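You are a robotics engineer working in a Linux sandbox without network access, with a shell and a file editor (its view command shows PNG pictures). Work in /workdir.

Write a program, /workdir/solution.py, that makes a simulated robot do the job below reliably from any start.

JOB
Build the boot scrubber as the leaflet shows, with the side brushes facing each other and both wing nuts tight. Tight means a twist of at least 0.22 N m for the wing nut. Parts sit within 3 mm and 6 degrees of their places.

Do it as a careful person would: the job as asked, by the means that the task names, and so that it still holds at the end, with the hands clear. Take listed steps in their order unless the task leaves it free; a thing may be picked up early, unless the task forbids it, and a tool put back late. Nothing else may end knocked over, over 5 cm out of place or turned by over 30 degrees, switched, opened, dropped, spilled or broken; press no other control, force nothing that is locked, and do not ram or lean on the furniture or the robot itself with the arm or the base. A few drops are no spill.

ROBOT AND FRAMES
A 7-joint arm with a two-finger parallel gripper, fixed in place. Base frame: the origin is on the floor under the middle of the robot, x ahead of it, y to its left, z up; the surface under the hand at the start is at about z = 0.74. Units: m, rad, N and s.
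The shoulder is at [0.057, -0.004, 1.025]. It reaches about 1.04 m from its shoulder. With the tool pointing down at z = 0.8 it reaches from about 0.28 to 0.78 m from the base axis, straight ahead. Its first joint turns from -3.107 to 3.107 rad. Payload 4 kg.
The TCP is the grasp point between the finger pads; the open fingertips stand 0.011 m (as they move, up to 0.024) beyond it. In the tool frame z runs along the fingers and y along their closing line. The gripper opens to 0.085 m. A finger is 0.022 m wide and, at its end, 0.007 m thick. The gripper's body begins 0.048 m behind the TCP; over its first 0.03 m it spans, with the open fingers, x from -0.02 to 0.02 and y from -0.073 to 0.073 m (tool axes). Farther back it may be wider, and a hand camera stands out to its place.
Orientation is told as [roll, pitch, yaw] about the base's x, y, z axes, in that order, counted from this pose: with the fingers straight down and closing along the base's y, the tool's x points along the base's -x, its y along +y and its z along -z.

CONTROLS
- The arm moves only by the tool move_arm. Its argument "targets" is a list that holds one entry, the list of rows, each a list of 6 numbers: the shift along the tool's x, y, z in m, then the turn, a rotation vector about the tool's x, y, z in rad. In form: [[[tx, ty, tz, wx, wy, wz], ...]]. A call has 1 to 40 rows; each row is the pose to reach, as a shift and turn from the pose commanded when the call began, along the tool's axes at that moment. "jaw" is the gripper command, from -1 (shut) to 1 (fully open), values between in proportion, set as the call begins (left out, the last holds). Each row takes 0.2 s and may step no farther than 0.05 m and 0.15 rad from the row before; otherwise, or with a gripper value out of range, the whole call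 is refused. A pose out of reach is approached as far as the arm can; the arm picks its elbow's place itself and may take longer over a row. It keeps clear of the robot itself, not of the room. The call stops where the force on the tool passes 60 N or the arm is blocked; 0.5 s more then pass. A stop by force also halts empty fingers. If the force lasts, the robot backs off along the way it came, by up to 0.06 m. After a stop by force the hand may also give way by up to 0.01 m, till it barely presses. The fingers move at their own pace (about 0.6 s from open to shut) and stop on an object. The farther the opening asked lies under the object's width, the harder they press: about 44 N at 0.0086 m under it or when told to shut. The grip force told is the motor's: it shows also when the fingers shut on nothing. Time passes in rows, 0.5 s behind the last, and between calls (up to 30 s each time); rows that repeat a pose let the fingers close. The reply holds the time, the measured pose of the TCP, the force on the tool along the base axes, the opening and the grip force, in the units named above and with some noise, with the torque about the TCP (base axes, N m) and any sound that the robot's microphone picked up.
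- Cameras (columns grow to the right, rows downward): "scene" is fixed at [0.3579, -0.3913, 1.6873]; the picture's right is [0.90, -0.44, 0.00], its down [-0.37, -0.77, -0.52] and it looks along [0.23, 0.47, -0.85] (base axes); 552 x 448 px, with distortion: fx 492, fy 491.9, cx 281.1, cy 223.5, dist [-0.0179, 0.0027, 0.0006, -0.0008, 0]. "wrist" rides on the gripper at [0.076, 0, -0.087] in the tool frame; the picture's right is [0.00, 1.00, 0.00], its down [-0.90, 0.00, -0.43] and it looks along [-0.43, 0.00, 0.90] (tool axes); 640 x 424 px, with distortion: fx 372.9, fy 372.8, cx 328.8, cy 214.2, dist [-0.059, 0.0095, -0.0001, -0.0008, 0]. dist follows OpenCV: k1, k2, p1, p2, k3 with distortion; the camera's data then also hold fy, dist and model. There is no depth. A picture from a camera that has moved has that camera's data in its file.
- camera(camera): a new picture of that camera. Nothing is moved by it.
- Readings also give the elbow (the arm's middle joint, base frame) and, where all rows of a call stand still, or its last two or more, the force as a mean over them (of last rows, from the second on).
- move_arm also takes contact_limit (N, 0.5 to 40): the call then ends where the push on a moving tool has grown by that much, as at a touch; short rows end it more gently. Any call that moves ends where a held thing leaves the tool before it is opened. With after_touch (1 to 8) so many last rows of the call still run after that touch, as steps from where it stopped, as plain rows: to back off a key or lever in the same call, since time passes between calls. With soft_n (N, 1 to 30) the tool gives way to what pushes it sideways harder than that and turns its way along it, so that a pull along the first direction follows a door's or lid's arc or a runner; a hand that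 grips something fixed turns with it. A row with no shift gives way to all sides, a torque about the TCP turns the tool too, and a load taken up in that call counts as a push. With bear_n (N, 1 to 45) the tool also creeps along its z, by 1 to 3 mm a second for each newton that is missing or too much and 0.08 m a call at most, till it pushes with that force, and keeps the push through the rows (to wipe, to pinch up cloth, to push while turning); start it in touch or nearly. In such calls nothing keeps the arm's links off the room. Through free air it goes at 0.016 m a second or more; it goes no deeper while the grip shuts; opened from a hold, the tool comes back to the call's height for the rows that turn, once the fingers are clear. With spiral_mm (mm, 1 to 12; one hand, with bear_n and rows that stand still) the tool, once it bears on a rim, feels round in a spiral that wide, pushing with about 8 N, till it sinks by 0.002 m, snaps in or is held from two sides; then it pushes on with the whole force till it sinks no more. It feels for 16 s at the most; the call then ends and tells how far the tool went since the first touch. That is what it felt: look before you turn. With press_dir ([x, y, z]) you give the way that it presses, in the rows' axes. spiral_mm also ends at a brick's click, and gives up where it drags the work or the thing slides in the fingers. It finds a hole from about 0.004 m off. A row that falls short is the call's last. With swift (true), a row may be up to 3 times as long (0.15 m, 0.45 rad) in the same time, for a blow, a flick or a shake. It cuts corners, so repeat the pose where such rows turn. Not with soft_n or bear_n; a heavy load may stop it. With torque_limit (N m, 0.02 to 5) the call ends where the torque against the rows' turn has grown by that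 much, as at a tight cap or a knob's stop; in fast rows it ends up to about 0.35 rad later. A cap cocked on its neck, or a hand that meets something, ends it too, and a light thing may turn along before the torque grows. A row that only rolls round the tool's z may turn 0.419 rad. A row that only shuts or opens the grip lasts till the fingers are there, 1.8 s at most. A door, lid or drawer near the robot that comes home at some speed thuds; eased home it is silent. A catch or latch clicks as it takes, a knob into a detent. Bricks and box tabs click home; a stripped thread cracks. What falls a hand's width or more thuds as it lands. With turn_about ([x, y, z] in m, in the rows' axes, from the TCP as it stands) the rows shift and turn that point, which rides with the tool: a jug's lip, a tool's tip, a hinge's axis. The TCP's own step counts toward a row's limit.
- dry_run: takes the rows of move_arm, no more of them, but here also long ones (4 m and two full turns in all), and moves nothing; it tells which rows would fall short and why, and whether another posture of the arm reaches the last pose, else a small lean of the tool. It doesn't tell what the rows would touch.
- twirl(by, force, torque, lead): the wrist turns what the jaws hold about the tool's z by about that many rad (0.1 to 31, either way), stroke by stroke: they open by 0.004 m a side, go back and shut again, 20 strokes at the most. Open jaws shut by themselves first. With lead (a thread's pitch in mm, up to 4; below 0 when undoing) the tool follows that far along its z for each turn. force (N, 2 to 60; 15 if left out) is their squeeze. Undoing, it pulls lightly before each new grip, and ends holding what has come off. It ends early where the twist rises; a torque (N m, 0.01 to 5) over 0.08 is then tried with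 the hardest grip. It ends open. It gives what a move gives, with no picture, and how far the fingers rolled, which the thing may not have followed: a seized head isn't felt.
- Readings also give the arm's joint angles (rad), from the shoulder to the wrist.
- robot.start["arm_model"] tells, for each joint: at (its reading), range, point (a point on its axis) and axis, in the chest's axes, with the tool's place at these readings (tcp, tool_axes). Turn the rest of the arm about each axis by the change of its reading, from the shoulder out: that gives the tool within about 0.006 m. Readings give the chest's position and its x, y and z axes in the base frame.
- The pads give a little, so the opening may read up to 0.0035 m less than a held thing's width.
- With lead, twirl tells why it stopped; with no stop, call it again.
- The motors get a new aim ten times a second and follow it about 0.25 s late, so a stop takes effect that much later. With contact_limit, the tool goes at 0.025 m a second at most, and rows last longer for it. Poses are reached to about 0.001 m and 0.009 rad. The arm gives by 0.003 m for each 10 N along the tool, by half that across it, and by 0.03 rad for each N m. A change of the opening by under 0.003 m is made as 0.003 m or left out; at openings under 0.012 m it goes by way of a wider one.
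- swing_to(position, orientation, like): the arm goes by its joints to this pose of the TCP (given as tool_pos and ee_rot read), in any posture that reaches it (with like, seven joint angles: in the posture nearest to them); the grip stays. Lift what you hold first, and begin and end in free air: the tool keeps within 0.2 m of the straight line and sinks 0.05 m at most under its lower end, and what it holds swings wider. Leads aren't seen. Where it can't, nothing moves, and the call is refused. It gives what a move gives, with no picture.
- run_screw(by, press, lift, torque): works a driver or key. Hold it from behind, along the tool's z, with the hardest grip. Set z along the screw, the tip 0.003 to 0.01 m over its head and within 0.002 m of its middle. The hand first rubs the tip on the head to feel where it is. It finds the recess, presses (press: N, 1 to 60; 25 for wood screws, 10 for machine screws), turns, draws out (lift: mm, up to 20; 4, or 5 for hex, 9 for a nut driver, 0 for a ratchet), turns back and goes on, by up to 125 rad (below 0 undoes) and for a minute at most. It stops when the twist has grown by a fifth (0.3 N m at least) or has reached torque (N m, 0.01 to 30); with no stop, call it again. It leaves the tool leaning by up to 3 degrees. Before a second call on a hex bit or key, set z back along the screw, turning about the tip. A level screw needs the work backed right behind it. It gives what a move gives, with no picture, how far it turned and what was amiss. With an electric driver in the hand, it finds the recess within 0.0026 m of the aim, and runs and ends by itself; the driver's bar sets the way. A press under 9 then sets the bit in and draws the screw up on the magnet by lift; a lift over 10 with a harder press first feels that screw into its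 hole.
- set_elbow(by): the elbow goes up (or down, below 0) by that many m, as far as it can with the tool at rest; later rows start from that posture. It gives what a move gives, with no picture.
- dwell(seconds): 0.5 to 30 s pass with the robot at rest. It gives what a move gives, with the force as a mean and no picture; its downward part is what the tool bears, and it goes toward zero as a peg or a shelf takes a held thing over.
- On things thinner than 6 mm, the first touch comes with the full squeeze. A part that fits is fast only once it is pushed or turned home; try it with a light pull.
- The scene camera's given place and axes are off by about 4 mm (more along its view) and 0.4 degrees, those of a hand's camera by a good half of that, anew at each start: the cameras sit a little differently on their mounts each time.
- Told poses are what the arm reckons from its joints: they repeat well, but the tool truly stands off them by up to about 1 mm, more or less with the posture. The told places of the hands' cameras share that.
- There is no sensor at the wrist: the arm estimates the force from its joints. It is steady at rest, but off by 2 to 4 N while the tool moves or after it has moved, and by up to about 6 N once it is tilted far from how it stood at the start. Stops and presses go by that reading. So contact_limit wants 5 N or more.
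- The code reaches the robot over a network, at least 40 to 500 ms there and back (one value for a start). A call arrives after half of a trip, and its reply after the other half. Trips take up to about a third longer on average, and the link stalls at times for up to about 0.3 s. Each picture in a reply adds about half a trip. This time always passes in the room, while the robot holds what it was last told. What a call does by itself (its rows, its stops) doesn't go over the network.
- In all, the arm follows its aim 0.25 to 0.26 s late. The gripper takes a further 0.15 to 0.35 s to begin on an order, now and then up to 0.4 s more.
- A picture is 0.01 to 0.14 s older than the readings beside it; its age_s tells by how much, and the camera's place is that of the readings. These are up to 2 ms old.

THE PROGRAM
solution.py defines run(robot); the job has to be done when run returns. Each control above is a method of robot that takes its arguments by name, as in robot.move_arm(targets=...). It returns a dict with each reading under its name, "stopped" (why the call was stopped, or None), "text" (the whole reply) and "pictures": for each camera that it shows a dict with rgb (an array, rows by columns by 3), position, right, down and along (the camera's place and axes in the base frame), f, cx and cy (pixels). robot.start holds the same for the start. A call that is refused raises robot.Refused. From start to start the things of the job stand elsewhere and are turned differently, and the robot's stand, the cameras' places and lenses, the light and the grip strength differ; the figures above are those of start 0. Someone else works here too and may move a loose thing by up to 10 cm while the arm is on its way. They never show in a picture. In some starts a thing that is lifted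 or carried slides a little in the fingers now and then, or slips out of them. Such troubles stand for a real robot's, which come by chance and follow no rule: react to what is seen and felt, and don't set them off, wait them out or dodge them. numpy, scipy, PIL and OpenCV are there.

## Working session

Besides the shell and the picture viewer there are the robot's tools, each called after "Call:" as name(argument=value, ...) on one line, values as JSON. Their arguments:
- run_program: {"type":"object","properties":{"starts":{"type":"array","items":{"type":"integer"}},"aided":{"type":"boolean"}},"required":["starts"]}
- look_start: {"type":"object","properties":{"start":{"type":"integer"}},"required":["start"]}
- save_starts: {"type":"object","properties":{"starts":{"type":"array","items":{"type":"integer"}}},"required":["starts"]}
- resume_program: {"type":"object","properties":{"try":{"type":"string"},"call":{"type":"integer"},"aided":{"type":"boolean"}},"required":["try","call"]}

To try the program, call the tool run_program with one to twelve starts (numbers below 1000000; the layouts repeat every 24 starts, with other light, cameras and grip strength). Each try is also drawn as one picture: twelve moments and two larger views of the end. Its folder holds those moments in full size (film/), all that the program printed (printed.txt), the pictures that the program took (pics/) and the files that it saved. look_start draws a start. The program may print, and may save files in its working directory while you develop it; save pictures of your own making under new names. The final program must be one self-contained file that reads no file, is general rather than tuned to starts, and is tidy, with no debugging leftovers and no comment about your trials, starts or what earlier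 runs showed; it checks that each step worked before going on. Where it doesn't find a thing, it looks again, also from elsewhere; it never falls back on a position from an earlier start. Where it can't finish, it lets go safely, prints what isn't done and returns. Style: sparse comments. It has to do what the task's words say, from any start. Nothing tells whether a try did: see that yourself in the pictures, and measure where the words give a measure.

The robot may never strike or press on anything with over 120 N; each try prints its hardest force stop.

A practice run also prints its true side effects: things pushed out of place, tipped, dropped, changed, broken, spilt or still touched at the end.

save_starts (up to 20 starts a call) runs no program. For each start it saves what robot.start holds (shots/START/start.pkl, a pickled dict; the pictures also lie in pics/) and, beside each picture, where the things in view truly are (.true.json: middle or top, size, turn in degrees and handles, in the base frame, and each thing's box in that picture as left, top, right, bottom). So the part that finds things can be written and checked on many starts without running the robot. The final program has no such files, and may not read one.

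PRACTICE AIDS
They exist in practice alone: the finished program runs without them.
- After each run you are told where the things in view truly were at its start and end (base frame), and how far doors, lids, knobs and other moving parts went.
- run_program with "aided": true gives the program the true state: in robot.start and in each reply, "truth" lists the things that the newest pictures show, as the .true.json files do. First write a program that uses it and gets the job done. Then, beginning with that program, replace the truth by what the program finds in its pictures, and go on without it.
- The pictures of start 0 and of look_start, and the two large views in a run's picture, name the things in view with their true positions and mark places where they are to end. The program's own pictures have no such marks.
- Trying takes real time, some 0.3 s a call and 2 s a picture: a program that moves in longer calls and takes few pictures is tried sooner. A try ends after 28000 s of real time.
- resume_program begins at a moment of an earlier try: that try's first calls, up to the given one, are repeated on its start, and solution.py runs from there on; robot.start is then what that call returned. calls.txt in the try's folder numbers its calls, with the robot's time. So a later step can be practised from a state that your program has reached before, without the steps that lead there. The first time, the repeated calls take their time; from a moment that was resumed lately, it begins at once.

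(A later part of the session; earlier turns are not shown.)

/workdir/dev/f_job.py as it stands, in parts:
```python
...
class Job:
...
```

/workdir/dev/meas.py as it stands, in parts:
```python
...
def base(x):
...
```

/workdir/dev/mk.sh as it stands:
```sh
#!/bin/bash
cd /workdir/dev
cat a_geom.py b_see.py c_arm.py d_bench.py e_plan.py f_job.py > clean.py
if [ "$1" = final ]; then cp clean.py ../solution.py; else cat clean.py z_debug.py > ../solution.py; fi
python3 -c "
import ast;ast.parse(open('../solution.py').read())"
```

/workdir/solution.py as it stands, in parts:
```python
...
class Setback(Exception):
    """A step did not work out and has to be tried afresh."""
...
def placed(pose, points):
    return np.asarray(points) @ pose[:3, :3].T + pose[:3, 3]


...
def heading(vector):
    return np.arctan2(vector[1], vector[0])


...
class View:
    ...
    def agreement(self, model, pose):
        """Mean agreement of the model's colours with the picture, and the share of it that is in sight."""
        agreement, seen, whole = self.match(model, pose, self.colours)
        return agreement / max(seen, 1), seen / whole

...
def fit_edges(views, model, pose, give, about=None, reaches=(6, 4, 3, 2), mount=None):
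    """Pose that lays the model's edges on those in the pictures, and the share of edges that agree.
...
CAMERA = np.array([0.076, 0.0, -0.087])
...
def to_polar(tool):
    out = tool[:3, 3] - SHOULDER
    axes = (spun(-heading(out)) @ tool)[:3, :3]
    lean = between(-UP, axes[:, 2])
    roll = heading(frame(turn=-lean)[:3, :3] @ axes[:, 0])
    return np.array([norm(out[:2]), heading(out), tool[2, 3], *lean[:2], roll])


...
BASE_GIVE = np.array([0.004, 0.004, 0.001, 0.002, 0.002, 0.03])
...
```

```bash
cd /workdir/dev; cat f_job.py
```

```text
# ---------------------------------------------------------------- the job

TIGHT = 0.42  # well over the 0.22 N m asked for, since the arm only estimates the twist
STROKE_END = -1.83


class Job:
    def __init__(self, robot):
        self.arm = Arm(robot)
        self.bench = Bench(self.arm)
        self.planner = Planner(self.bench)

    def open_seats(self, model):
        taken = [thing.pose[:3, 3] for thing in self.bench.fitted if thing.model is model]
        seats = [spun(turn) @ SEATS[model] for turn in (0, PI)]
        return [seat for seat in seats if all(norm(seat[:3, 3] - place) > 0.03 for place in taken)]

    def build(self):
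        self.bench.first_survey()
        for model in PARTS:
            if self.bench.count(model) < 2:
                with suppress(Setback):
                    self.bench.search(model)
        for model in PARTS:
            setbacks = []
            for _ in range(24):
                if self.open_seats(model) and len(setbacks) < 10:
                    try:
                        self.step(model)
                    except Setback as why:
                        setbacks.append(why)
                        self.recover()
            if self.open_seats(model):
                raise setbacks[-1] if setbacks else Setback(f"a {model.name} cannot be set upright")

    def step(self, model):
        bench, planner = self.bench, self.planner
        if bench.count(model) < 2:
            bench.search(model)
        stud = max((bench.base @ seat for seat in self.open_seats(NUT)), key=radius_of)
        if radius_of(stud) > STUD_REACH:
            pull = unit(SHOULDER[:2] - stud[:2, 3]) * (radius_of(stud) - STUD_REACH + 0.006)
            swept = [Thing(BASE, pose) for pose in trail(bench.base, stud[:2, 3], pull)]
            if planner.clear_away(swept, 0.015):
                self.move(lambda: planner.clear_away(swept, 0.015))
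            else:
                self.draw_base(inv(bench.base) @ stud, pull)
        elif not self.adopt(model):
            self.move(lambda: planner.next_move(model, self.open_seats(model)))

    def adopt(self, model):
        """Takes a loose part for fitted if it turns out to sit on its seat."""
        bench = self.bench
        for thing, seat in product(bench.loose, self.open_seats(model)):
            shift, turn = misfit(model, bench.base @ seat, thing.pose)
            lift, slant = (HOLDS[NUT].home, 0.15) if model is NUT else (0.002, 0.06)
            if thing.model is model and norm(shift[:2]) < 0.002 and shift[2] < lift and turn < slant:
                bench.loose.remove(thing)
                if model is NUT:
                    self.screw(seat, thing.pose)
                bench.fitted.append(Thing(model, seat))
                return True
        return False

    def move(self, planning):
        plan = self.take(planning)
        if plan.seat is not None:
            self.fit(plan.seat)
            return
        left = Thing(plan.thing.model, plan.spot @ plan.held)
        self.set_down(plan.spot)
        if plan.thing.upright:
            self.bench.loose.append(Thing(left.model, left.model.resting(left.pose, *left.middle[:2])))
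        else:
            self.bench.examine(left.middle)

    def confirmed(self, planning):
        """Looks at the part from close by until the plan stands."""
        bench = self.bench
        plan = planning()
        for _ in range(6):
            if plan is None:
                raise Setback("no part can be grasped")
            thing, count = plan.thing, bench.count(plan.thing.model)
            thing.merit = 0
            bench.note(bench.look_from(backed(plan.tool, STANDOFF)))
            doubtful = thing in bench.loose and not thing.examined
            if doubtful:
                bench.loose.remove(thing)
                bench.examine(thing.middle)
            if bench.count(thing.model) < min(count, 2):
                raise Setback(f"the {thing.model.name} is no longer where it was")
            before, plan = plan, planning()
            if plan and not doubtful and np.all(np.array(apart(before.tool, plan.tool)) < (0.015, 0.25)):
                return plan
        raise Setback("the part is never where it was expected")

    def close_on(self, tool, opening, width):
        """From its standoff, takes the hand to a grasp and shuts it."""
        arm = self.arm
        arm.reach(within_reach(backed(tool, STANDOFF - 0.02)), opening=opening)
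        if not arm.line(tool, contact_limit=12):
            raise Setback("the hand met something on its way in")
        arm.grip(0)
        if not -0.006 < arm.width - width < 0.004:
            raise Setback("the fingers did not close on what they should have")

    def take(self, planning):
        arm, plan = self.arm, self.confirmed(planning)
        self.bench.loose.remove(plan.thing)
        self.close_on(plan.tool, plan.opening, plan.width)
        along, _, deep = offset(plan.tool, arm.tool)[:3]
        arm.held = Thing(plan.thing.model, frame((-along, 0, -deep)) @ plan.held)
        return plan

    def let_go(self, opening):
        self.arm.held = None
        self.arm.grip(min(opening, OPEN))

    def set_down(self, spot):
        arm = self.arm
        self.bench.carry(raised(spot, CARRY_HEIGHT))
        arm.line(spot, contact_limit=7)
        self.let_go(arm.width + SLACK)
        arm.reach(backed(arm.aim, 0.06))

    def check_hold(self, view):
        """Finds how the held part sits in the fingers now. A slight slant is more likely noise, and is left out."""
        held = self.arm.held
        view = self.bench.again(view, finger_solids(self.arm.width))

        def fitted(start, give):
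            return fit_edges([view], held.model, start, give, view.tool, (10, 6, 4, 3))

        before = view.tool @ held.pose
        _, rough = climb(lambda pose: view.match(held.model, pose, view.colours)[0], held.model, before,
                         (0.004, 0, 0.004, 0, 0.1, 0), axes=view.tool[:3, :3])
        fits = [fitted(start, IN_HAND) for start in (before, rough)]
        pose, share = fits[1] if fits[1][1] > fits[0][1] + 0.05 else fits[0]
        if apart(before, pose)[1] < 0.044:
            shift = (Thing(held.model, pose).middle - Thing(held.model, before).middle)
            pose, share = fitted(frame(shift) @ before, IN_HAND * [1, 1, 1, 1, 0, 1])
        if share < 0.25:
            raise Setback(f"the {held.model.name} has turned in the fingers")
        held.pose = inv(view.tool) @ pose
        return share

    def line_up(self, seat):
        """Holds the part over its seat, looks at both, and returns the tool pose that seats it."""
        arm, bench, held = self.arm, self.bench, self.arm.held
        seen_for = None
        for _ in range(5):
            goal = seated_tool(held.model, bench.base @ seat, held.pose)
            hand = placed(raised(goal, max(HOLDS[held.model].end, 0)), hand_cloud(round(arm.width, 3)))
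            if not reachable(goal) or bench.clearance(hand, bench.things[:1]) < 0:
                raise Setback(f"the {held.model.name} cannot be fitted as it is held")
            if seen_for is not None and np.all(np.array(apart(seen_for, goal)) < (0.008, 0.1)):
                return goal
            bench.carry(raised(goal, HOLDS[held.model].hover - seat[2, 3]))
            view, seen_for = bench.look(), goal
            self.check_hold(view)
            if not bench.refit_base(bench.again(view, finger_solids(arm.width) + held.solids)):
                bench.locate_base()
                seen_for = None
        raise Setback(f"the {held.model.name} cannot be lined up")

    def lower_onto(self, seat):
        """Tells whether the held part went home."""
        arm, hold = self.arm, HOLDS[self.arm.held.model]
        goal = self.line_up(seat)
        clear = raised(goal, (0.02 if arm.held.model is SOLE else STUD_TOP) + 0.008 - seat[2, 3])
        arm.reach(clear)
        for feel in (False, True):
            if feel:
                arm.send(np.zeros((2, 6)), bear_n=8, spiral_mm=3)
            if arm.aim[2, 3] > goal[2, 3] + hold.end:
                arm.line(raised(arm.aim, goal[2, 3] + hold.end - arm.aim[2, 3]), contact_limit=7)
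            if arm.tool[2, 3] - goal[2, 3] < hold.home:
                return True
        arm.rise(clear[2, 3] + 0.005)
        return False

    def fit(self, seat):
        arm, bench, held = self.arm, self.bench, self.arm.held
        if not any(self.lower_onto(seat) for _ in range(3)):
            raise Setback(f"the {held.model.name} does not go onto its seat")
        self.let_go(HOLDS[held.model].release)
        if held.model is NUT:
            self.screw(seat, arm.tool @ held.pose)
            seat = seat @ spun(heading((inv(bench.base @ seat) @ arm.tool)[:3, 0]))
        arm.rise(0.92)
        if not bench.shows_seated(bench.look(), held.model, seat):
            raise Setback(f"the {held.model.name} is not seen on its seat")
        bench.fitted.append(Thing(held.model, seat))

    def screw(self, seat, nut):
        """Runs the nut down by half turns, each with a fresh grip, until it is tight."""
        arm, width, place = self.arm, NUT.size[1], (self.bench.base @ seat)[:3, 3]

        def on_axis(pose):
            return grasp(frame(place, (0, 0, heading(pose[:3, 0]))), width, 0.004)

        tool = min((on_axis(nut @ spun(turn)) for turn in (0, PI)), key=lambda tool: abs(to_polar(tool)[5] - 0.2))
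        if apart(arm.aim, tool)[0] > 0.02:
            arm.travel(raised(tool, 0.04), HOLDS[NUT].release)
        arm.reach(tool)
        for stroke in range(24):
            arm.grip(0)
            if abs(arm.width - width) > 0.006:
                raise Setback("the fingers did not close on the wing nut")
            resists = not arm.spin(arm.roll - STROKE_END, sink=0.0015 * (stroke < 2), torque_limit=0.5)
            twist = self.tighten() if resists else 0
            arm.grip(HOLDS[NUT].release)
            if resists and abs(twist - arm.twist()) > TIGHT:
                return
            if apart(arm.aim, on_axis(arm.aim))[0] > 0.0003:
                arm.line(on_axis(arm.aim))
            if arm.roll < -0.8:
                arm.spin(-PI)
        raise Setback("the wing nut does not get tight")

    def tighten(self):
        """Turns on in small steps and returns the steady twist reached."""
        for _ in range(8):
            twist = self.arm.twist()
            if abs(twist) > 0.7 or self.arm.roll < 0.15 - ROLL_RANGE:
                return twist
            self.arm.spin(0.1)
        return self.arm.twist()

    def stud_grasp(self, stud, pull):
        """A grasp on the bare part of a stud, closing across the pull."""
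        bench = self.bench
        place = (bench.base @ stud)[:2, 3]
        tips = 0.099 if len(self.open_seats(SIDE)) < 2 else 0.07
        for tilt in (0, 0.15, 0.3, 0.45, 0.6):
            tool = grasp(frame((*place, TABLE_Z), (0, 0, heading(-pull))), 0.008, tips, tilt)
            if reachable(tool) and bench.clearance(placed(tool, hand_cloud(0.03)), bench.things) > 0.001:
                return tool
        raise Setback("the base is out of reach")

    def draw_base(self, stud, pull):
        """Draws the base nearer by a stud that the upright hand would not reach."""
        arm, bench = self.arm, self.bench
        if not bench.refit_base(bench.look_from(backed(self.stud_grasp(stud, pull), STANDOFF))):
            bench.locate_base()
            return
        self.close_on(self.stud_grasp(stud, pull), 0.03, 0.008)
        arm.line(frame((*pull, 0)) @ arm.aim)
        bench.base = trail(bench.base, (bench.base @ stud)[:2, 3], pull)[-1]
        arm.grip(0.03)
        arm.rise(0.9)
        view = bench.look_from(bench.over_base(1.0, 0.0))
        if not bench.refit_base(view):
            bench.locate_base([view])
        bench.note(view)

    def recover(self):
        """Sets down what is still held and takes the hand clear."""
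        arm = self.arm
        spot = self.planner.put_away(arm.held, arm.width) if arm.held else None
        if spot is not None:
            with suppress(Setback):
                self.set_down(spot)
        if arm.held:
            arm.held = None
            arm.line(raised(arm.aim, min(TABLE_Z + 0.03 - arm.aim[2, 3], -MM)), contact_limit=7)
        self.let_go(arm.width + SLACK)
        arm.line(within_reach(backed(arm.aim, 0.04)))
        arm.rise(TRAVEL_Z)


def run(robot):
    job = Job(robot)
    try:
        job.build()
        print("The boot scrubber is built and both wing nuts are tight.")
    except Setback as why:
        missing = ", ".join(model.name for model in PARTS for _ in job.open_seats(model))
        print(f"Not done, as {why}. Still to be fitted: {missing}.")
    with suppress(Setback):
        job.arm.travel(from_polar(0.45, 0, 1.05), OPEN)
```

```bash
cd /workdir/dev; cat z_debug.py; echo -------; cat z_log.py; echo ------; cat tv.py; echo -----; cat t7.py; echo ----; cat drop_exp.py
```

```text
# ==== development logging
import pickle as _pk, time as _time, traceback as _tb
_LOG = open('log.txt', 'w', buffering=1)
_S = {'n': 0, 'truth': None, 'calls': 0}
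def _log(*a):
    print(f"[{_S['calls']}]", *a, file=_LOG)
def _f(v, k=1000, d=1):
    return np.round(np.asarray(v) * k, d).tolist()
def _pose(p):
    return f"{_f(p[:3,3])} yaw {np.degrees(heading(p[:3,0])):.1f} tilt {np.degrees(np.arccos(min(1,abs(p[2,2])))):.1f}"
def _near(name, p):
    c = [t for t in (_S['truth'] or []) if name in t['name']]
    if not c: return ''
    t = min(c, key=lambda t: norm(np.array(t['centre']) - p))
    return f"err {_f(p - t['centre'])} tyaw {t['yaw']} ttilt {t['tilt']}"
class _Robot:
    def __init__(s, r): s._r = r; s.start = r.start; s.Refused = r.Refused
    def __getattr__(s, name):
        def call(**kw):
            rep = getattr(s._r, name)(**kw); _S['calls'] += 1
            if name == 'camera':
                _S['truth'] = rep.get('truth'); return rep
            known = ('clock','tool_pos','ee_rot','wrist_force','moment','grip_','joint','elbow','chest','mean force')
            extra = [t[:110] for t in rep['text'].split('\n') if not t.startswith(known)]
            o = {k: (round(v, 2) if k == 'jaw' else v) for k, v in kw.items() if k != 'targets'}
            _log('   .', name[:4], len(kw['targets'][0]) if 'targets' in kw else '', o or '', 'p', _f(rep['tool_pos']), 'r', rep['ee_rot'], 'F', rep['wrist_force'], 'Mz', rep['moment'][2], 'w', rep['grip_width'], rep['grip_force'], 'q', rep['joint angles'][2], rep['joint angles'][6], *extra)
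            if extra: _log('EXTRA', *extra)
            return rep
        return call
def _wrap(cls, name, after):
    inner = getattr(cls, name)
    def outer(self, *a, **k):
        t = _time.process_time(); r = inner(self, *a, **k)
        after(self, r, _time.process_time() - t, *a); return r
    setattr(cls, name, outer)
def _looked(b, v, t):
    _S['n'] += 1; h = b.arm.held
    _pk.dump(dict(picture=v.picture, tool=v.tool, width=b.arm.width, tint=b.tint, mount=b.mount, base=b.base, truth=_S['truth'], held=h and (h.model.name, h.pose.copy()), fitted=[(x.model.name, x.pose) for x in b.fitted], loose=[(x.model.name, x.pose, x.merit) for x in b.loose]), open(f"v{_S['n']}.pkl", 'wb'))
    _log('  look', _S['n'])
_wrap(Bench, 'look', _looked)
_wrap(Bench, 'calibrate', lambda b, r, t: _log('CAL', _f(offset(np.eye(4), b.mount)), _pose(b.base), _near('base', b.base[:3, 3] + [0, 0, .0555])))
_wrap(Bench, 'first_survey', lambda b, r, t: [_log('  loose', x.model.name, _pose(x.pose), round(x.merit), _near(x.model.name, x.middle)) for x in b.loose])
_wrap(Bench, 'refit_base', lambda b, r, t, v: _log('BASE', r, _pose(b.base), 'share %.2f' % fit_edges([v], b.assembly, b.base, BASE_GIVE, reaches=(2,))[1], _f(v.agreement(b.assembly, b.base), 1, 2)))
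_wrap(Bench, 'locate_base', lambda b, r, t, *a: _log('LOCATE', _pose(b.base)))
_wrap(Planner, 'next_move', lambda p, r, t, *a: _log('PLAN', r.thing.model.name, 'seat' if r.seat is not None else 'spot ' + _pose(r.spot), 'at', _pose(r.thing.pose), round(r.thing.merit), _near(r.thing.model.name, r.thing.middle), 'polar', _f(to_polar(r.tool), 1, 2), 'open', r.opening, '%.1fs' % t))
_ch = Job.check_hold
def _check(j, v):
    b = j.arm.held.pose.copy(); r = _ch(j, v); h = j.arm.held
    _log('HOLD', h.model.name, r, 'mid', _f(placed(h.pose, h.model.middle) - placed(b, h.model.middle)), 'turn', _f(Rotation.from_matrix(h.pose[:3, :3] @ b[:3, :3].T).as_rotvec(), 57.3), _near(h.model.name, placed(v.tool @ h.pose, h.model.middle)))
    return r
Job.check_hold = _check
_si = Setback.__init__
def _sinit(s, *a):
    _si(s, *a); _log('SETBACK', *a); print('setback:', *a)
Setback.__init__ = _sinit
_run = run
def run(robot):
    t = _time.time()
    try: _run(_Robot(robot))
    except Exception: _log(_tb.format_exc()); print(_tb.format_exc()[-500:])
    _log('END', round(_time.time() - t), 's')
-------


# ==== development logging
import pickle as _pk, time as _time, traceback as _tb
_LOG = open('log.txt', 'w', buffering=1)
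_S = {'n': 0, 'truth': None, 'calls': 0}
def _log(*a):
    print(f"[{_S['calls']}]", *a, file=_LOG)
def _f(v, k=1000, d=1):
    return np.round(np.asarray(v) * k, d).tolist()
def _pose(p):
    return f"{_f(p[:3,3])} yaw {np.degrees(heading(p[:3,0])):.1f} tilt {np.degrees(np.arccos(min(1,abs(p[2,2])))):.1f}"
def _near(name, p):
    c = [t for t in (_S['truth'] or []) if name in t['name']]
    if not c: return ''
    t = min(c, key=lambda t: norm(np.array(t['centre']) - p))
    return f"err {_f(p - t['centre'])} tyaw {t['yaw']} ttilt {t['tilt']}"
class _Robot:
    def __init__(s, r): s._r = r; s.start = r.start; s.Refused = r.Refused
    def __getattr__(s, name):
        def call(**kw):
            rep = getattr(s._r, name)(**kw); _S['calls'] += 1
            if name == 'camera':
                _S['truth'] = rep.get('truth'); return rep
            known = ('clock','tool_pos','ee_rot','wrist_force','moment','grip_','joint','elbow','chest','mean force')
            extra = [t[:110] for t in rep['text'].split('\n') if not t.startswith(known)]
            o = {k: (round(v, 2) if k == 'jaw' else v) for k, v in kw.items() if k != 'targets'}
            _log('   .', name[:4], len(kw['targets'][0]) if 'targets' in kw else '', o or '', 'p', _f(rep['tool_pos']), 'r', rep['ee_rot'], 'F', rep['wrist_force'], 'Mz', rep['moment'][2], 'w', rep['grip_width'], rep['grip_force'], 'q', rep['joint angles'][2], rep['joint angles'][6], *extra)
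            if extra: _log('EXTRA', *extra)
            return rep
        return call
def _wrap(cls, name, after):
    inner = getattr(cls, name)
    def outer(self, *a, **k):
        t = _time.process_time(); r = inner(self, *a, **k)
        after(self, r, _time.process_time() - t, *a); return r
    setattr(cls, name, outer)
def _looked(b, v, t):
    _S['n'] += 1; h = b.arm.held
    _pk.dump(dict(picture=v.picture, tool=v.tool, width=b.arm.width, tint=b.tint, mount=b.mount, base=b.base, truth=_S['truth'], held=h and (h.model.name, h.pose.copy()), fitted=[(x.model.name, x.pose) for x in b.fitted], loose=[(x.model.name, x.pose, -1 if x.examined else x.merit) for x in b.loose]), open(f"v{_S['n']}.pkl", 'wb'))
    _log('  look', _S['n'])
_wrap(Bench, 'look', _looked)
_wrap(Bench, 'calibrate', lambda b, r, t: _log('CAL', _f(b.mount[:3, 3] - CAMERA), _pose(b.base), _near('base', b.base[:3, 3] + [0, 0, .0555])))
_wrap(Bench, 'first_survey', lambda b, r, t: [_log('  loose', x.model.name, _pose(x.pose), round(x.merit), _near(x.model.name, x.middle)) for x in b.loose])
_wrap(Bench, 'refit_base', lambda b, r, t, v: _log('BASE', r, _pose(b.base), 'share %.2f' % fit_edges([v], b.assembly, b.base, BASE_GIVE, reaches=(2,))[1], _f(v.agreement(b.assembly, b.base), 1, 2)))
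_wrap(Bench, 'locate_base', lambda b, r, t, *a: _log('LOCATE', _pose(b.base)))
_si = Setback.__init__
def _sinit(s, *a):
    _si(s, *a); _log('SETBACK', *a); print('setback:', *a)
Setback.__init__ = _sinit
------
import sys,pickle,os,time
exec(''.join(open('/workdir/dev/'+f).read() for f in ('a_geom.py','b_see.py','c_arm.py','d_bench.py','e_plan.py')))
from mont import mont; DEBUG=[]
MODELS={m.name:m for m in (BASE,SOLE,SIDE,SLEEVE,NUT)}
PAL=np.array([[200,220,220],[0,160,0],[0,170,255],[20,40,140],[0,0,0],[255,160,120],[128,128,128]],np.uint8)
def ld(run,n,screen=False):
    d=pickle.load(open(f'/workdir/runs/{run}/v{n}.pkl','rb'))
    held=d['held'] and Thing(MODELS[d['held'][0]],d['held'][1])
    d['heldthing']=held; d['fittedthings']=[Thing(MODELS[a],b) for a,b in d['fitted']]
    d['loosethings']=[Thing(MODELS[a],b,m,m<0) for a,b,m in d['loose']]
    m=d['mount']
    if norm(m[:3,3])<0.02: m=inv(d['tool'])@told_eye(d['picture'])@m
    v=View(d['picture'],d['tool'],finger_solids(d['width'])+(held.solids if held and screen else []),d['tint'],m)
    return v,d
def overlay(v,things,cls=False,k=1,box=None,gamma=0.7,colours=None):
    im=PAL[v.colours if colours is None else colours] if cls else (255*(v.picture['rgb'][:,:,::-1]/255.)**gamma).astype(np.uint8)
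    im=cv2.resize(im,None,fx=k,fy=k,interpolation=cv2.INTER_CUBIC)
    for t,c in zip(things,[(255,0,255),(0,255,255),(255,255,0)]*9):
        for u,w in v.visible_edges(t.model,t.pose)[1]: cv2.circle(im,(int(round((u+.5)*k-.5)),int(round((w+.5)*k-.5))),0 if k<3 else 1,c,-1)
    return im if box is None else im[box[1]*k:box[3]*k,box[0]*k:box[2]*k]
def around(v,p,r):
    u,w=v.project(np.array([p]))[0].astype(int); u=np.clip(u,r,640-r); w=np.clip(w,r,424-r); return (u-r,w-r,u+r,w+r)
def cases(pat='015_*'):
    import glob,re
    out=[]
    for f in sorted(glob.glob(f'/workdir/runs/{pat}/log.txt')):
        for l in open(f):
            m=re.search(r'CASE (\d+) (\d+) (\S+) (\[.*?\]) (\[.*?\]) (\S+) (\S+)',l)
            if m: out.append(dict(run=f.split('/')[-2],first=int(m[1]),last=int(m[2]),model=MODELS[m[3].replace('_',' ')],at=np.array(eval(m[4])),centre=np.array(eval(m[5])),yaw=float(m[6]),tilt=float(m[7])))
    return out
class FakeArm: pass
def mkbench(d):
    b=object.__new__(Bench); b.arm=FakeArm(); b.arm.tool=d['tool']; b.arm.width=d['width']; b.arm.held=d['heldthing']
    b.tint,b.mount,b.base,b.fitted,b.loose=d['tint'],d['mount'],d['base'],list(d['fittedthings']),list(d['loosethings'])
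    b.bare=d.get('bare',np.ones(MAP_SHAPE,bool)); b.skyline=d.get('skyline',np.zeros(MAP_SHAPE)); return b
-----
from tv import *
C=cases()
def job(i):
    c=C[i]; m=c['model']
    vs=[ld(c['run'],n) for n in range(c['first']+1,c['last']+1)]; d=vs[0][1]; vs=[v for v,_ in vs]
    b=mkbench(d); b.loose=[t for t in b.loose if not t.examined]
    f=f'/tmp/case{i}.pkl'
    if not os.path.exists(f): pickle.dump(fit_anyhow(vs,m,c['at'],b.things).pose,open(f,'wb'))
    t=Thing(m,pickle.load(open(f,'rb')),1,True); b.loose=[x for x in b.loose if x.model is not m]+[t]
    p=Planner(b); seats=[spun(a)@SEATS[m] for a in (0,PI)]; out=f"{i} {m.name[:4]} {int(c['tilt'])} r{radius_of(t.pose):.2f}"
    for k in range(4):
        t0=time.time(); pl=p.next_move(m,seats); dt=time.time()-t0
        if pl is None: return out+f' NONE {dt:.0f}s'
        if pl.seat is not None: return out+' seat'
        left=Thing(pl.thing.model,pl.spot@pl.held); up=max(RESTS,key=lambda u:u@left.pose[2,:3]); res=norm(between(left.pose[:3,:3]@up,UP))
        new=left.model.resting(frame(turn=between(left.pose[:3,:3]@up,UP))@left.pose,*left.middle[:2])
        low=placed(left.pose,left.model.corners)[:,2].min()-TABLE_Z
        out+=f" | {pl.thing.model.name[:2]} w{pl.width*1e3:.0f} o{pl.opening*1e3:.0f} g{np.round(to_polar(pl.tool)[3:],1)} s{np.round(to_polar(pl.spot)[[0,3,4,5]],1)} res{res:.1f} z{low*1e3:.0f} {dt:.0f}s"
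        b.loose.remove(pl.thing); b.loose.append(Thing(left.model,tidied(left.model,new),1,True))
    return out
if __name__=='__main__':
    from multiprocessing import Pool
    for o in Pool(2).map(job,range(len(C))): print(o.replace('  ',' ').replace('[ ','['))
----

def run(robot):
    rng = np.random.default_rng(int(abs(robot.start['tool_pos'][1]) * 1e4) + SEED)
    robot = _Robot(robot); arm = Arm(robot); bench = Bench(arm); bench.first_survey(); n = 0
    def truth_things():
        return _S['truth'] or []
    order = [NUT, SLEEVE, SOLE, SIDE, NUT, SLEEVE, SOLE, SIDE, NUT, NUT, SLEEVE, SOLE]
    for model in order:
      try:
        c = [t for t in bench.loose if t.model is model and not t.examined and radius_of(t.pose) < 0.7]
        if not c: continue
        t = c[0]; w = model.size[1]
        def tools(t):
            ft = t.pose @ frame((0, model.middle[1], 0))
            out = []
            for a in ((0, PI) if model is not SLEEVE else np.arange(8) * PI / 4):
                tool = backed(ft @ spun(a) @ frame((0, 0, 0.004 if model is NUT else 0.012)) @ DOWN, finger_reach(w))
                if reachable(tool) and bench.clearance(placed(tool, hand_cloud(round(min(w + .026, OPEN), 3))), bench.things) > 0.003: out.append(tool)
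            return sorted(out, key=lambda x: abs(to_polar(x)[5]))
        if not tools(t): continue
        bench.note(bench.look_from(backed(tools(t)[0], 0.11)))
        c = [x for x in bench.loose if x.model is model and norm(x.middle - t.middle) < 0.03]
        if not c or not tools(c[0]): continue
        t = c[0]; tool = tools(t)[0]
        arm.travel(backed(tool, 0.1), min(w + .026, OPEN)); arm.line(tool, contact_limit=12); arm.grip(0); bench.loose.remove(t)
        arm.held = Thing(model, inv(arm.tool) @ t.pose)
        if rng.random() < 0.45:
            p = placed(bench.base, [rng.uniform(-.09, .09), rng.uniform(-.05, .05), 0]); z = 0.91
        else:
            for _ in range(200):
                p = from_polar(rng.uniform(.38, .66), rng.uniform(-.5, .9), 0.74)[:3, 3]
                if distances_within((relief_of(bench.things) == 0) & (bench.skyline == 0))[cells_of(p)] > 0.09: break
            z = rng.uniform(.84, .88)
        r, b, _ = to_polar(frame(p))[:3]
        goal = from_polar(r, b, z, rng.uniform(-.6, .6), rng.uniform(-.7, 0), rng.uniform(-1.5, 1.5))
        try:
            bench.carry(goal); arm.held = None; arm.grip(OPEN)
        except Setback: arm.held = None; arm.grip(OPEN)
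        arm.rise(0.95)
        here = to_polar(arm.tool); v = bench.look_from(lookout(np.clip(here[0], .36, .72), here[1], 0)); first = _S['n']
        c = [x for x in truth_things() if model.name in x['name'] and all(norm(np.array(x['centre']) - k.middle) > 0.015 for k in bench.loose if k.model is model)]
        if not c: _log('LOST', model.name); continue
        x = min(c, key=lambda x: norm(np.array(x['centre']) - p)); q = np.array(x['centre'])
        at = v.at_height(v.project(q[None])[0], TABLE_Z + 0.02) + [*rng.normal(0, .005, 2), 0]
        for roll in (-2, 0, 2):
            f = bench.facing(at, roll)
            if f is not None: v = bench.look_from(f)
        _log('CASE', first, _S['n'], model.name.replace(' ', '_'), _f(at, 1, 4), x['centre'], x['yaw'], x['tilt'])
        if x['tilt'] < 3 and q[2] < 0.765 and bench.clearance(q[None], bench.things[:1]) > 0.03: bench.note(v)
        else:
            bench.loose.append(Thing(model, frame(q - model.middle))); bench.loose[-1].examined = True
      except Setback as e:
        arm.held = None; arm.grip(OPEN); arm.rise(0.95)
      except Exception: _log(_tb.format_exc()); print(_tb.format_exc()[-400:]); return
```

View /workdir/start0/pics/000_scene.png

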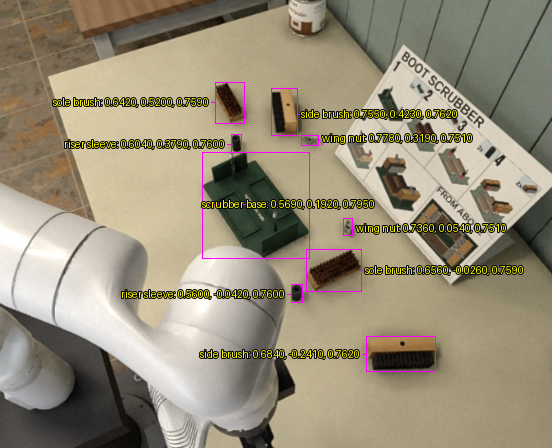

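```bash
cd /workdir/dev; cp z_debug.py old/z_debug_v1.py
cat > z_debug.py <<'EOF'


# ==== development logging
import pickle as _pk, time as _time, traceback as _tb
DEBUG = []
_LOG = open('log.txt', 'w', buffering=1)
_S = {'n': 0, 'truth': None, 'calls': 0, 'clock': 0}
def _log(*a):
    print(f"[{_S['calls']}]", *a, file=_LOG)
def _f(v, k=1000, d=1):
    return (np.round(np.asarray(v, float) * k, d) + 0.0).tolist()
def _pose(p):
    return f"{_f(p[:3,3])} yaw {np.degrees(heading(p[:3,0])):.1f} tilt {np.degrees(np.arccos(np.clip(p[2,2],-1,1))):.1f}"
def _near(name, p):
    c = [t for t in (_S['truth'] or []) if name in t['name']]
    if not c: return ''
    t = min(c, key=lambda t: norm(np.array(t['centre']) - p))
    return f"err {_f(p - t['centre'])} tyaw {t['yaw']} ttilt {t['tilt']}"
def _thing(x):
    return f"{x.model.name} {_pose(x.pose)} m{round(x.merit)}{'x' if x.examined else ''} {_near(x.model.name, x.middle)}"
class _Robot:
    def __init__(s, r): s._r = r; s.start = r.start; s.Refused = r.Refused
    def __getattr__(s, name):
        def call(**kw):
            rep = getattr(s._r, name)(**kw); _S['calls'] += 1; _S['clock'] = rep.get('clock', _S['clock'])
            if name == 'camera':
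                _S['truth'] = rep.get('truth'); return rep
            known = ('clock','tool_pos','ee_rot','wrist_force','moment','grip_','joint','elbow','chest','mean force')
            extra = [t[:110] for t in rep['text'].split('\n') if not t.startswith(known)]
            o = {k: (round(v, 2) if k == 'jaw' else v) for k, v in kw.items() if k != 'targets'}
            _log('   .', name[:4], len(kw['targets'][0]) if 'targets' in kw else '', o or '', 'p', _f(rep['tool_pos']), 'r', rep['ee_rot'], 'F', rep['wrist_force'], 'Mz', rep['moment'][2], 'w', rep['grip_width'], rep['grip_force'], 'q', [rep['joint angles'][i] for i in (2, 4, 5, 6)], *extra)
            if extra: _log('EXTRA', *extra)
            return rep
        return call
def _wrap(cls, name, after):
    inner = getattr(cls, name)
    def outer(self, *a, **k):
        t = _time.process_time(); r = inner(self, *a, **k)
        after(self, r, _time.process_time() - t, *a); return r
    setattr(cls, name, outer)
def _looked(b, v, t):
    _S['n'] += 1; h = b.arm.held
    _pk.dump(dict(picture=v.picture, tool=v.tool, width=b.arm.width, tint=b.tint, mount=b.mount, base=b.base, truth=_S['truth'], held=h and (h.model.name, h.pose.copy()), fitted=[(x.model.name, x.pose) for x in b.fitted], loose=[(x.model.name, x.pose, -1 if x.examined else x.merit) for x in b.loose], bare=b.bare, skyline=b.skyline.astype(np.float16)), open(f"v{_S['n']}.pkl", 'wb'))
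    _log('  look', _S['n'], 't', round(_S['clock']))
def _dbg():
    out = [_f(x, 1, 2) for x in DEBUG]; DEBUG.clear(); return out
def _planned(p, r, t, *a):
    if r is None: return _log('PLAN none %.1fs' % t)
    _log('PLAN', 'seat' if r.seat is not None else 'spot ' + str(_f(to_polar(r.spot), 1, 2)), _thing(r.thing), 'polar', _f(to_polar(r.tool), 1, 2), 'w', _f(r.width), 'open', r.opening, '%.1fs' % t)
_wrap(Bench, 'look', _looked)
_wrap(Bench, 'calibrate', lambda b, r, t: _log('CAL', _f(b.mount[:3, 3] - CAMERA), _pose(b.base), _near('base', b.base[:3, 3] + [0, 0, .0555])))
_wrap(Bench, 'first_survey', lambda b, r, t: [_log('  loose', _thing(x)) for x in b.loose])
_wrap(Bench, 'refit_base', lambda b, r, t, v: _log('BASE', r, _pose(b.base), 'share %.2f' % fit_edges([v], b.assembly, b.base, BASE_GIVE, reaches=(2,))[1], _f(v.agreement(b.assembly, b.base), 1, 2)))
_wrap(Bench, 'locate_base', lambda b, r, t, *a: _log('LOCATE', _pose(b.base)))
_wrap(Bench, 'examine', lambda b, r, t, p: _log('EXAMINE', _f(p), _dbg(), [_thing(x) for x in b.loose if x.examined], '%.0fs' % t))
_wrap(Bench, 'search', lambda b, r, t, m: _log('SEARCHED', m.name, [_thing(x) for x in b.loose if x.model is m]))
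_wrap(Bench, 'shows_seated', lambda b, r, t, v, m, s: _log('SEATED', m.name, r, _dbg(), _near(m.name, placed(b.base @ s, m.middle))))
_wrap(Planner, 'next_move', _planned)
_wrap(Planner, 'clear_away', lambda p, r, t, *a: r and _log('CLEAR', _thing(r.thing)))
_wrap(Arm, 'regroup', lambda a, r, t: _log('REGROUP', a.joints))
_wrap(Job, 'draw_base', lambda j, r, t, s, p: _log('DRAWN', _f(p), _pose(j.bench.base)))
_wrap(Job, 'tighten', lambda j, r, t: _log('TWIST', r))
_wrap(Job, 'adopt', lambda j, r, t, m: r and _log('ADOPTED', m.name))
_ch = Job.check_hold
def _check(j, v):
    b = j.arm.held.pose.copy(); r = _ch(j, v); h = j.arm.held
    _log('HOLD', h.model.name, _f(r or 0, 1, 2), 'mid', _f(placed(h.pose, h.model.middle) - placed(b, h.model.middle)), 'turn', _f(Rotation.from_matrix(h.pose[:3, :3] @ b[:3, :3].T).as_rotvec(), 57.3), _near(h.model.name, placed(v.tool @ h.pose, h.model.middle)))
    return r
Job.check_hold = _check
_si = Setback.__init__
def _sinit(s, *a):
    _si(s, *a); _log('SETBACK', *a); print('setback:', *a)
Setback.__init__ = _sinit
_run = run
def run(robot):
    t = _time.time()
    try: _run(_Robot(robot))
    except Exception: _log(_tb.format_exc()); print(_tb.format_exc()[-500:])
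    _log('END', round(_time.time() - t), 's real', round(_S['clock']), 's sim')
EOF
./mk.sh; wc -l ../solution.py; ls ../runs; df -h /workdir | tail -1
```

```text
1677 ../solution.py
002_start1
004_start0
005_start0
006_start0
007_start0
008_start0
009_start15
010_start1
010_start10
010_start13
010_start19
010_start20
010_start21
010_start3
010_start6
011_start0
012_start0
013_start1
013_start2
013_start3
013_start5
014_start0
015_start11
015_start14
015_start17
015_start7
015_start8
015_start9
/dev/vda        252G  2.1G   80G   3% /
```

Call:
run_program(starts=[0,4,12,15,16,20,21,18], aided=true)

```text
start 0: the program ran to its end; ended at 854 s after 394 calls; force stops 0; side effects: none; picture: runs/016_start0/film.png
truly, at the start (base frame, m): scrubber base middle [0.569, 0.192, 0.795], turned 96.0 degrees; sole brush middle [0.642, 0.52, 0.759], turned 89.0 degrees; riser sleeve middle [0.604, 0.379, 0.76], turned 13.0 degrees; side brush middle [0.755, 0.423, 0.762], turned -19.0 degrees; sole brush middle [0.656, -0.026, 0.759], turned 1.0 degrees; riser sleeve middle [0.56, -0.042, 0.76], turned 61.0 degrees; side brush middle [0.684, -0.241, 0.762], turned 66.0 degrees; wing nut middle [0.778, 0.319, 0.751], turned -34.0 degrees; wing nut middle [0.736, 0.054, 0.751], turned -115.0 degrees
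truly, at the end (base frame, m): scrubber base middle [0.569, 0.192, 0.795], turned 96.0 degrees; sole brush middle [0.609, 0.197, 0.771], turned 96.0 degrees; side brush middle [0.578, 0.113, 0.814], turned -84.0 degrees; sole brush middle [0.53, 0.188, 0.771], turned 96.0 degrees; riser sleeve middle [0.559, 0.284, 0.772], turned -11.0 degrees; side brush middle [0.561, 0.271, 0.814], turned 96.0 degrees; wing nut middle [0.579, 0.101, 0.848], turned 43.0 degrees; wing nut middle [0.559, 0.284, 0.848], turned -117.0 degrees
setback: the sole brush slipped out of the fingers
setback: the sole brush is coming loose
setback: the side brush slipped out of the fingers
setback: the side brush slipped out of the fingers
setback: the side brush slipped out of the fingers
setback: the side brush slipped out of the fingers
The boot scrubber is built and both wing nuts are tight.

start 4: the program ran to its end; ended at 767 s after 362 calls; force stops 0; side effects: none; picture: runs/016_start4/film.png
truly, at the start (base frame, m): scrubber base middle [0.719, 0.135, 0.795], turned -146.0 degrees; sole brush middle [0.637, 0.51, 0.759], turned 77.0 degrees; riser sleeve middle [0.55, 0.274, 0.76], turned 14.0 degrees; side brush middle [0.445, 0.255, 0.762], turned -12.0 degrees; sole brush middle [0.592, -0.15, 0.759], turned 22.0 degrees; riser sleeve middle [0.898, -0.095, 0.76], turned 175.0 degrees; side brush middle [0.522, -0.021, 0.762], turned -178.0 degrees; wing nut middle [0.508, 0.175, 0.751], turned 89.0 degrees; wing nut middle [0.742, -0.225, 0.751], turned -112.0 degrees
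truly, at the end (base frame, m): scrubber base middle [0.658, 0.117, 0.795], turned -131.0 degrees; sole brush middle [0.688, 0.091, 0.771], turned 49.0 degrees; riser sleeve middle [0.718, 0.187, 0.772], turned 33.0 degrees; side brush middle [0.71, 0.178, 0.814], turned 49.0 degrees; sole brush middle [0.628, 0.144, 0.771], turned 49.0 degrees; side brush middle [0.606, 0.057, 0.814], turned -131.0 degrees; wing nut middle [0.718, 0.187, 0.848], turned 48.0 degrees; wing nut middle [0.598, 0.048, 0.848], turned -149.0 degrees
setback: the sole brush is no longer where it was
setback: the wing nut is no longer where it was
The boot scrubber is built and both wing nuts are tight.

start 12: the program ran to its end; ended at 601 s after 258 calls; force stops 0; side effects: none; picture: runs/016_start12/film.png
truly, at the start (base frame, m): scrubber base middle [0.61, 0.1, 0.795], turned -90.0 degrees; sole brush middle [0.792, 0.383, 0.759], turned -42.0 degrees; riser sleeve middle [0.4, 0.205, 0.76], turned -53.0 degrees; side brush middle [0.567, 0.334, 0.762], turned 54.0 degrees; sole brush middle [0.716, -0.223, 0.759], turned -3.0 degrees; riser sleeve middle [0.543, -0.071, 0.76], turned 45.0 degrees; side brush middle [0.461, -0.305, 0.762], turned 0.0 degrees; wing nut middle [0.479, 0.031, 0.751], turned 102.0 degrees; wing nut middle [0.476, -0.119, 0.751], turned 148.0 degrees
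truly, at the end (base frame, m): scrubber base middle [0.61, 0.1, 0.795], turned -90.0 degrees; sole brush middle [0.65, 0.101, 0.771], turned 89.0 degrees; side brush middle [0.611, 0.181, 0.814], turned 90.0 degrees; sole brush middle [0.57, 0.101, 0.771], turned 90.0 degrees; side brush middle [0.61, 0.02, 0.814], turned -90.0 degrees; wing nut middle [0.61, 0.008, 0.848], turned -148.0 degrees; wing nut middle [0.61, 0.192, 0.848], turned -126.0 degrees; leaflet middle [0.875, 0.079, 0.873], turned -101.0 degrees
The boot scrubber is built and both wing nuts are tight.

start 15: the program ran to its end; ended at 1277 s after 555 calls; force stops 0; side effects: none; picture: runs/016_start15/film.png
truly, at the start (base frame, m): scrubber base middle [0.704, 0.16, 0.795], turned 3.0 degrees; sole brush middle [0.791, 0.394, 0.759], turned 48.0 degrees; riser sleeve middle [0.628, 0.356, 0.76], turned 49.0 degrees; side brush middle [0.784, 0.534, 0.762], turned 101.0 degrees; sole brush middle [0.584, -0.008, 0.759], turned 9.0 degrees; riser sleeve middle [0.6, -0.129, 0.76], turned -176.0 degrees; side brush middle [0.66, -0.236, 0.762], turned -153.0 degrees; wing nut middle [0.53, 0.122, 0.751], turned -24.0 degrees; wing nut middle [0.708, -0.003, 0.751], turned 99.0 degrees
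truly, at the end (base frame, m): scrubber base middle [0.644, 0.138, 0.795], turned -10.0 degrees; sole brush middle [0.65, 0.177, 0.771], turned -10.0 degrees; riser sleeve middle [0.734, 0.122, 0.772], turned 7.0 degrees; side brush middle [0.565, 0.151, 0.814], turned 170.0 degrees; sole brush middle [0.637, 0.098, 0.771], turned -10.0 degrees; side brush middle [0.723, 0.124, 0.814], turned -9.0 degrees; wing nut middle [0.734, 0.122, 0.848], turned 45.0 degrees; wing nut middle [0.553, 0.153, 0.848], turned -127.0 degrees
setback: the fingers did not close on what they should have
The boot scrubber is built and both wing nuts are tight.

start 16: the program ran to its end; ended at 605 s after 261 calls; force stops 0; side effects: none; picture: runs/016_start16/film.png
truly, at the start (base frame, m): scrubber base middle [0.685, 0.059, 0.795], turned 75.0 degrees; sole brush middle [0.437, 0.118, 0.759], turned 64.0 degrees; riser sleeve middle [0.609, 0.417, 0.76], turned 107.0 degrees; side brush middle [0.611, 0.283, 0.762], turned 10.0 degrees; sole brush middle [0.546, -0.185, 0.759], turned -163.0 degrees; riser sleeve middle [0.654, -0.199, 0.76], turned 60.0 degrees; side brush middle [0.67, -0.315, 0.762], turned 46.0 degrees; wing nut middle [0.72, 0.27, 0.751], turned 54.0 degrees; wing nut middle [0.535, -0.105, 0.751], turned -92.0 degrees
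truly, at the end (base frame, m): scrubber base middle [0.685, 0.059, 0.795], turned 75.0 degrees; sole brush middle [0.647, 0.07, 0.771], turned 74.0 degrees; side brush middle [0.664, -0.018, 0.814], turned -106.0 degrees; sole brush middle [0.724, 0.049, 0.771], turned -105.0 degrees; side brush middle [0.707, 0.135, 0.814], turned 75.0 degrees; wing nut middle [0.71, 0.148, 0.848], turned 43.0 degrees; wing nut middle [0.661, -0.03, 0.848], turned 14.0 degrees
setback: the fingers did not close on what they should have
The boot scrubber is built and both wing nuts are tight.

start 20: the program ran to its end; ended at 670 s after 268 calls; force stops 0; side effects: none; picture: runs/016_start20/film.png
truly, at the start (base frame, m): scrubber base middle [0.61, 0.318, 0.795], turned 98.0 degrees; sole brush middle [0.76, 0.68, 0.759], turned -167.0 degrees; riser sleeve middle [0.451, 0.517, 0.76], turned 121.0 degrees; side brush middle [0.375, 0.698, 0.762], turned -39.0 degrees; sole brush middle [0.755, 0.05, 0.759], turned 124.0 degrees; riser sleeve middle [0.409, 0.471, 0.76], turned 178.0 degrees; side brush middle [0.432, 0.117, 0.762], turned -149.0 degrees; wing nut middle [0.536, 0.594, 0.751], turned 157.0 degrees; wing nut middle [0.484, 0.28, 0.751], turned 82.0 degrees
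truly, at the end (base frame, m): scrubber base middle [0.61, 0.318, 0.795], turned 98.0 degrees; sole brush middle [0.571, 0.312, 0.771], turned -82.0 degrees; side brush middle [0.621, 0.239, 0.814], turned -83.0 degrees; wing nut middle [0.623, 0.227, 0.848], turned 63.0 degrees
The boot scrubber is built and both wing nuts are tight.

start 21: the program ran to its end; ended at 674 s after 283 calls; force stops 0; side effects: none; picture: runs/016_start21/film.png
truly, at the start (base frame, m): scrubber base middle [0.749, 0.101, 0.795], turned 77.0 degrees; sole brush middle [0.894, 0.434, 0.759], turned -27.0 degrees; riser sleeve middle [0.552, 0.06, 0.76], turned -74.0 degrees; side brush middle [0.623, 0.421, 0.762], turned 156.0 degrees; sole brush middle [0.72, -0.261, 0.759], turned 131.0 degrees; riser sleeve middle [0.674, 0.281, 0.76], turned -106.0 degrees; side brush middle [0.492, -0.079, 0.762], turned 163.0 degrees; wing nut middle [0.699, 0.361, 0.751], turned 90.0 degrees; wing nut middle [0.773, -0.134, 0.751], turned -37.0 degrees
truly, at the end (base frame, m): scrubber base middle [0.72, 0.097, 0.795], turned 91.0 degrees; sole brush middle [0.76, 0.098, 0.771], turned 91.0 degrees; riser sleeve middle [0.722, 0.005, 0.772], turned 14.0 degrees; side brush middle [0.718, 0.177, 0.814], turned 91.0 degrees; sole brush middle [0.68, 0.096, 0.771], turned -89.0 degrees; side brush middle [0.604, -0.07, 0.766], turned -15.0 degrees; wing nut middle [0.699, 0.361, 0.751], turned 90.0 degrees; wing nut middle [0.773, -0.134, 0.751], turned -37.0 degrees
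setback: the fingers did not close on what they should have
setback: the side brush slipped out of the fingers
setback: the side brush slipped out of the fingers
setback: the fingers did not close on what they should have
setback: the fingers did not close on what they should have
setback: the fingers did not close on what they should have
setback: the fingers did not close on what they should have
setback: the fingers did not close on what they should have
setback: the fingers did not close on what they should have
setback: the fingers did not close on what they should have
setback: the fingers did not close on what they should have
Not done, as the fingers did not close on what they should have. Still to be fitted: side brush, wing nut, wing nut.

start 18: the program ran to its end; ended at 682 s after 297 calls; force stops 0; side effects: none; picture: runs/016_start18/film.png
truly, at the start (base frame, m): scrubber base middle [0.544, 0.113, 0.795], turned -24.0 degrees; sole brush middle [0.723, 0.358, 0.759], turned -126.0 degrees; riser sleeve middle [0.423, 0.297, 0.76], turned -71.0 degrees; side brush middle [0.512, 0.54, 0.762], turned -118.0 degrees; sole brush middle [0.622, -0.115, 0.759], turned -91.0 degrees; riser sleeve middle [0.604, 0.295, 0.76], turned 122.0 degrees; side brush middle [0.505, -0.077, 0.762], turned 85.0 degrees; wing nut middle [0.623, 0.477, 0.751], turned -105.0 degrees; wing nut middle [0.504, -0.259, 0.751], turned -94.0 degrees
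truly, at the end (base frame, m): scrubber base middle [0.544, 0.113, 0.795], turned -24.0 degrees; sole brush middle [0.56, 0.15, 0.771], turned 157.0 degrees; side brush middle [0.617, 0.08, 0.814], turned -24.0 degrees; sole brush middle [0.528, 0.077, 0.771], turned -24.0 degrees; riser sleeve middle [0.628, 0.076, 0.772], turned 70.0 degrees; side brush middle [0.471, 0.146, 0.814], turned 156.0 degrees; wing nut middle [0.628, 0.076, 0.848], turned -147.0 degrees; wing nut middle [0.46, 0.151, 0.848], turned 39.0 degrees
setback: the wing nut slipped out of the fingers
The boot scrubber is built and both wing nuts are tight.
```

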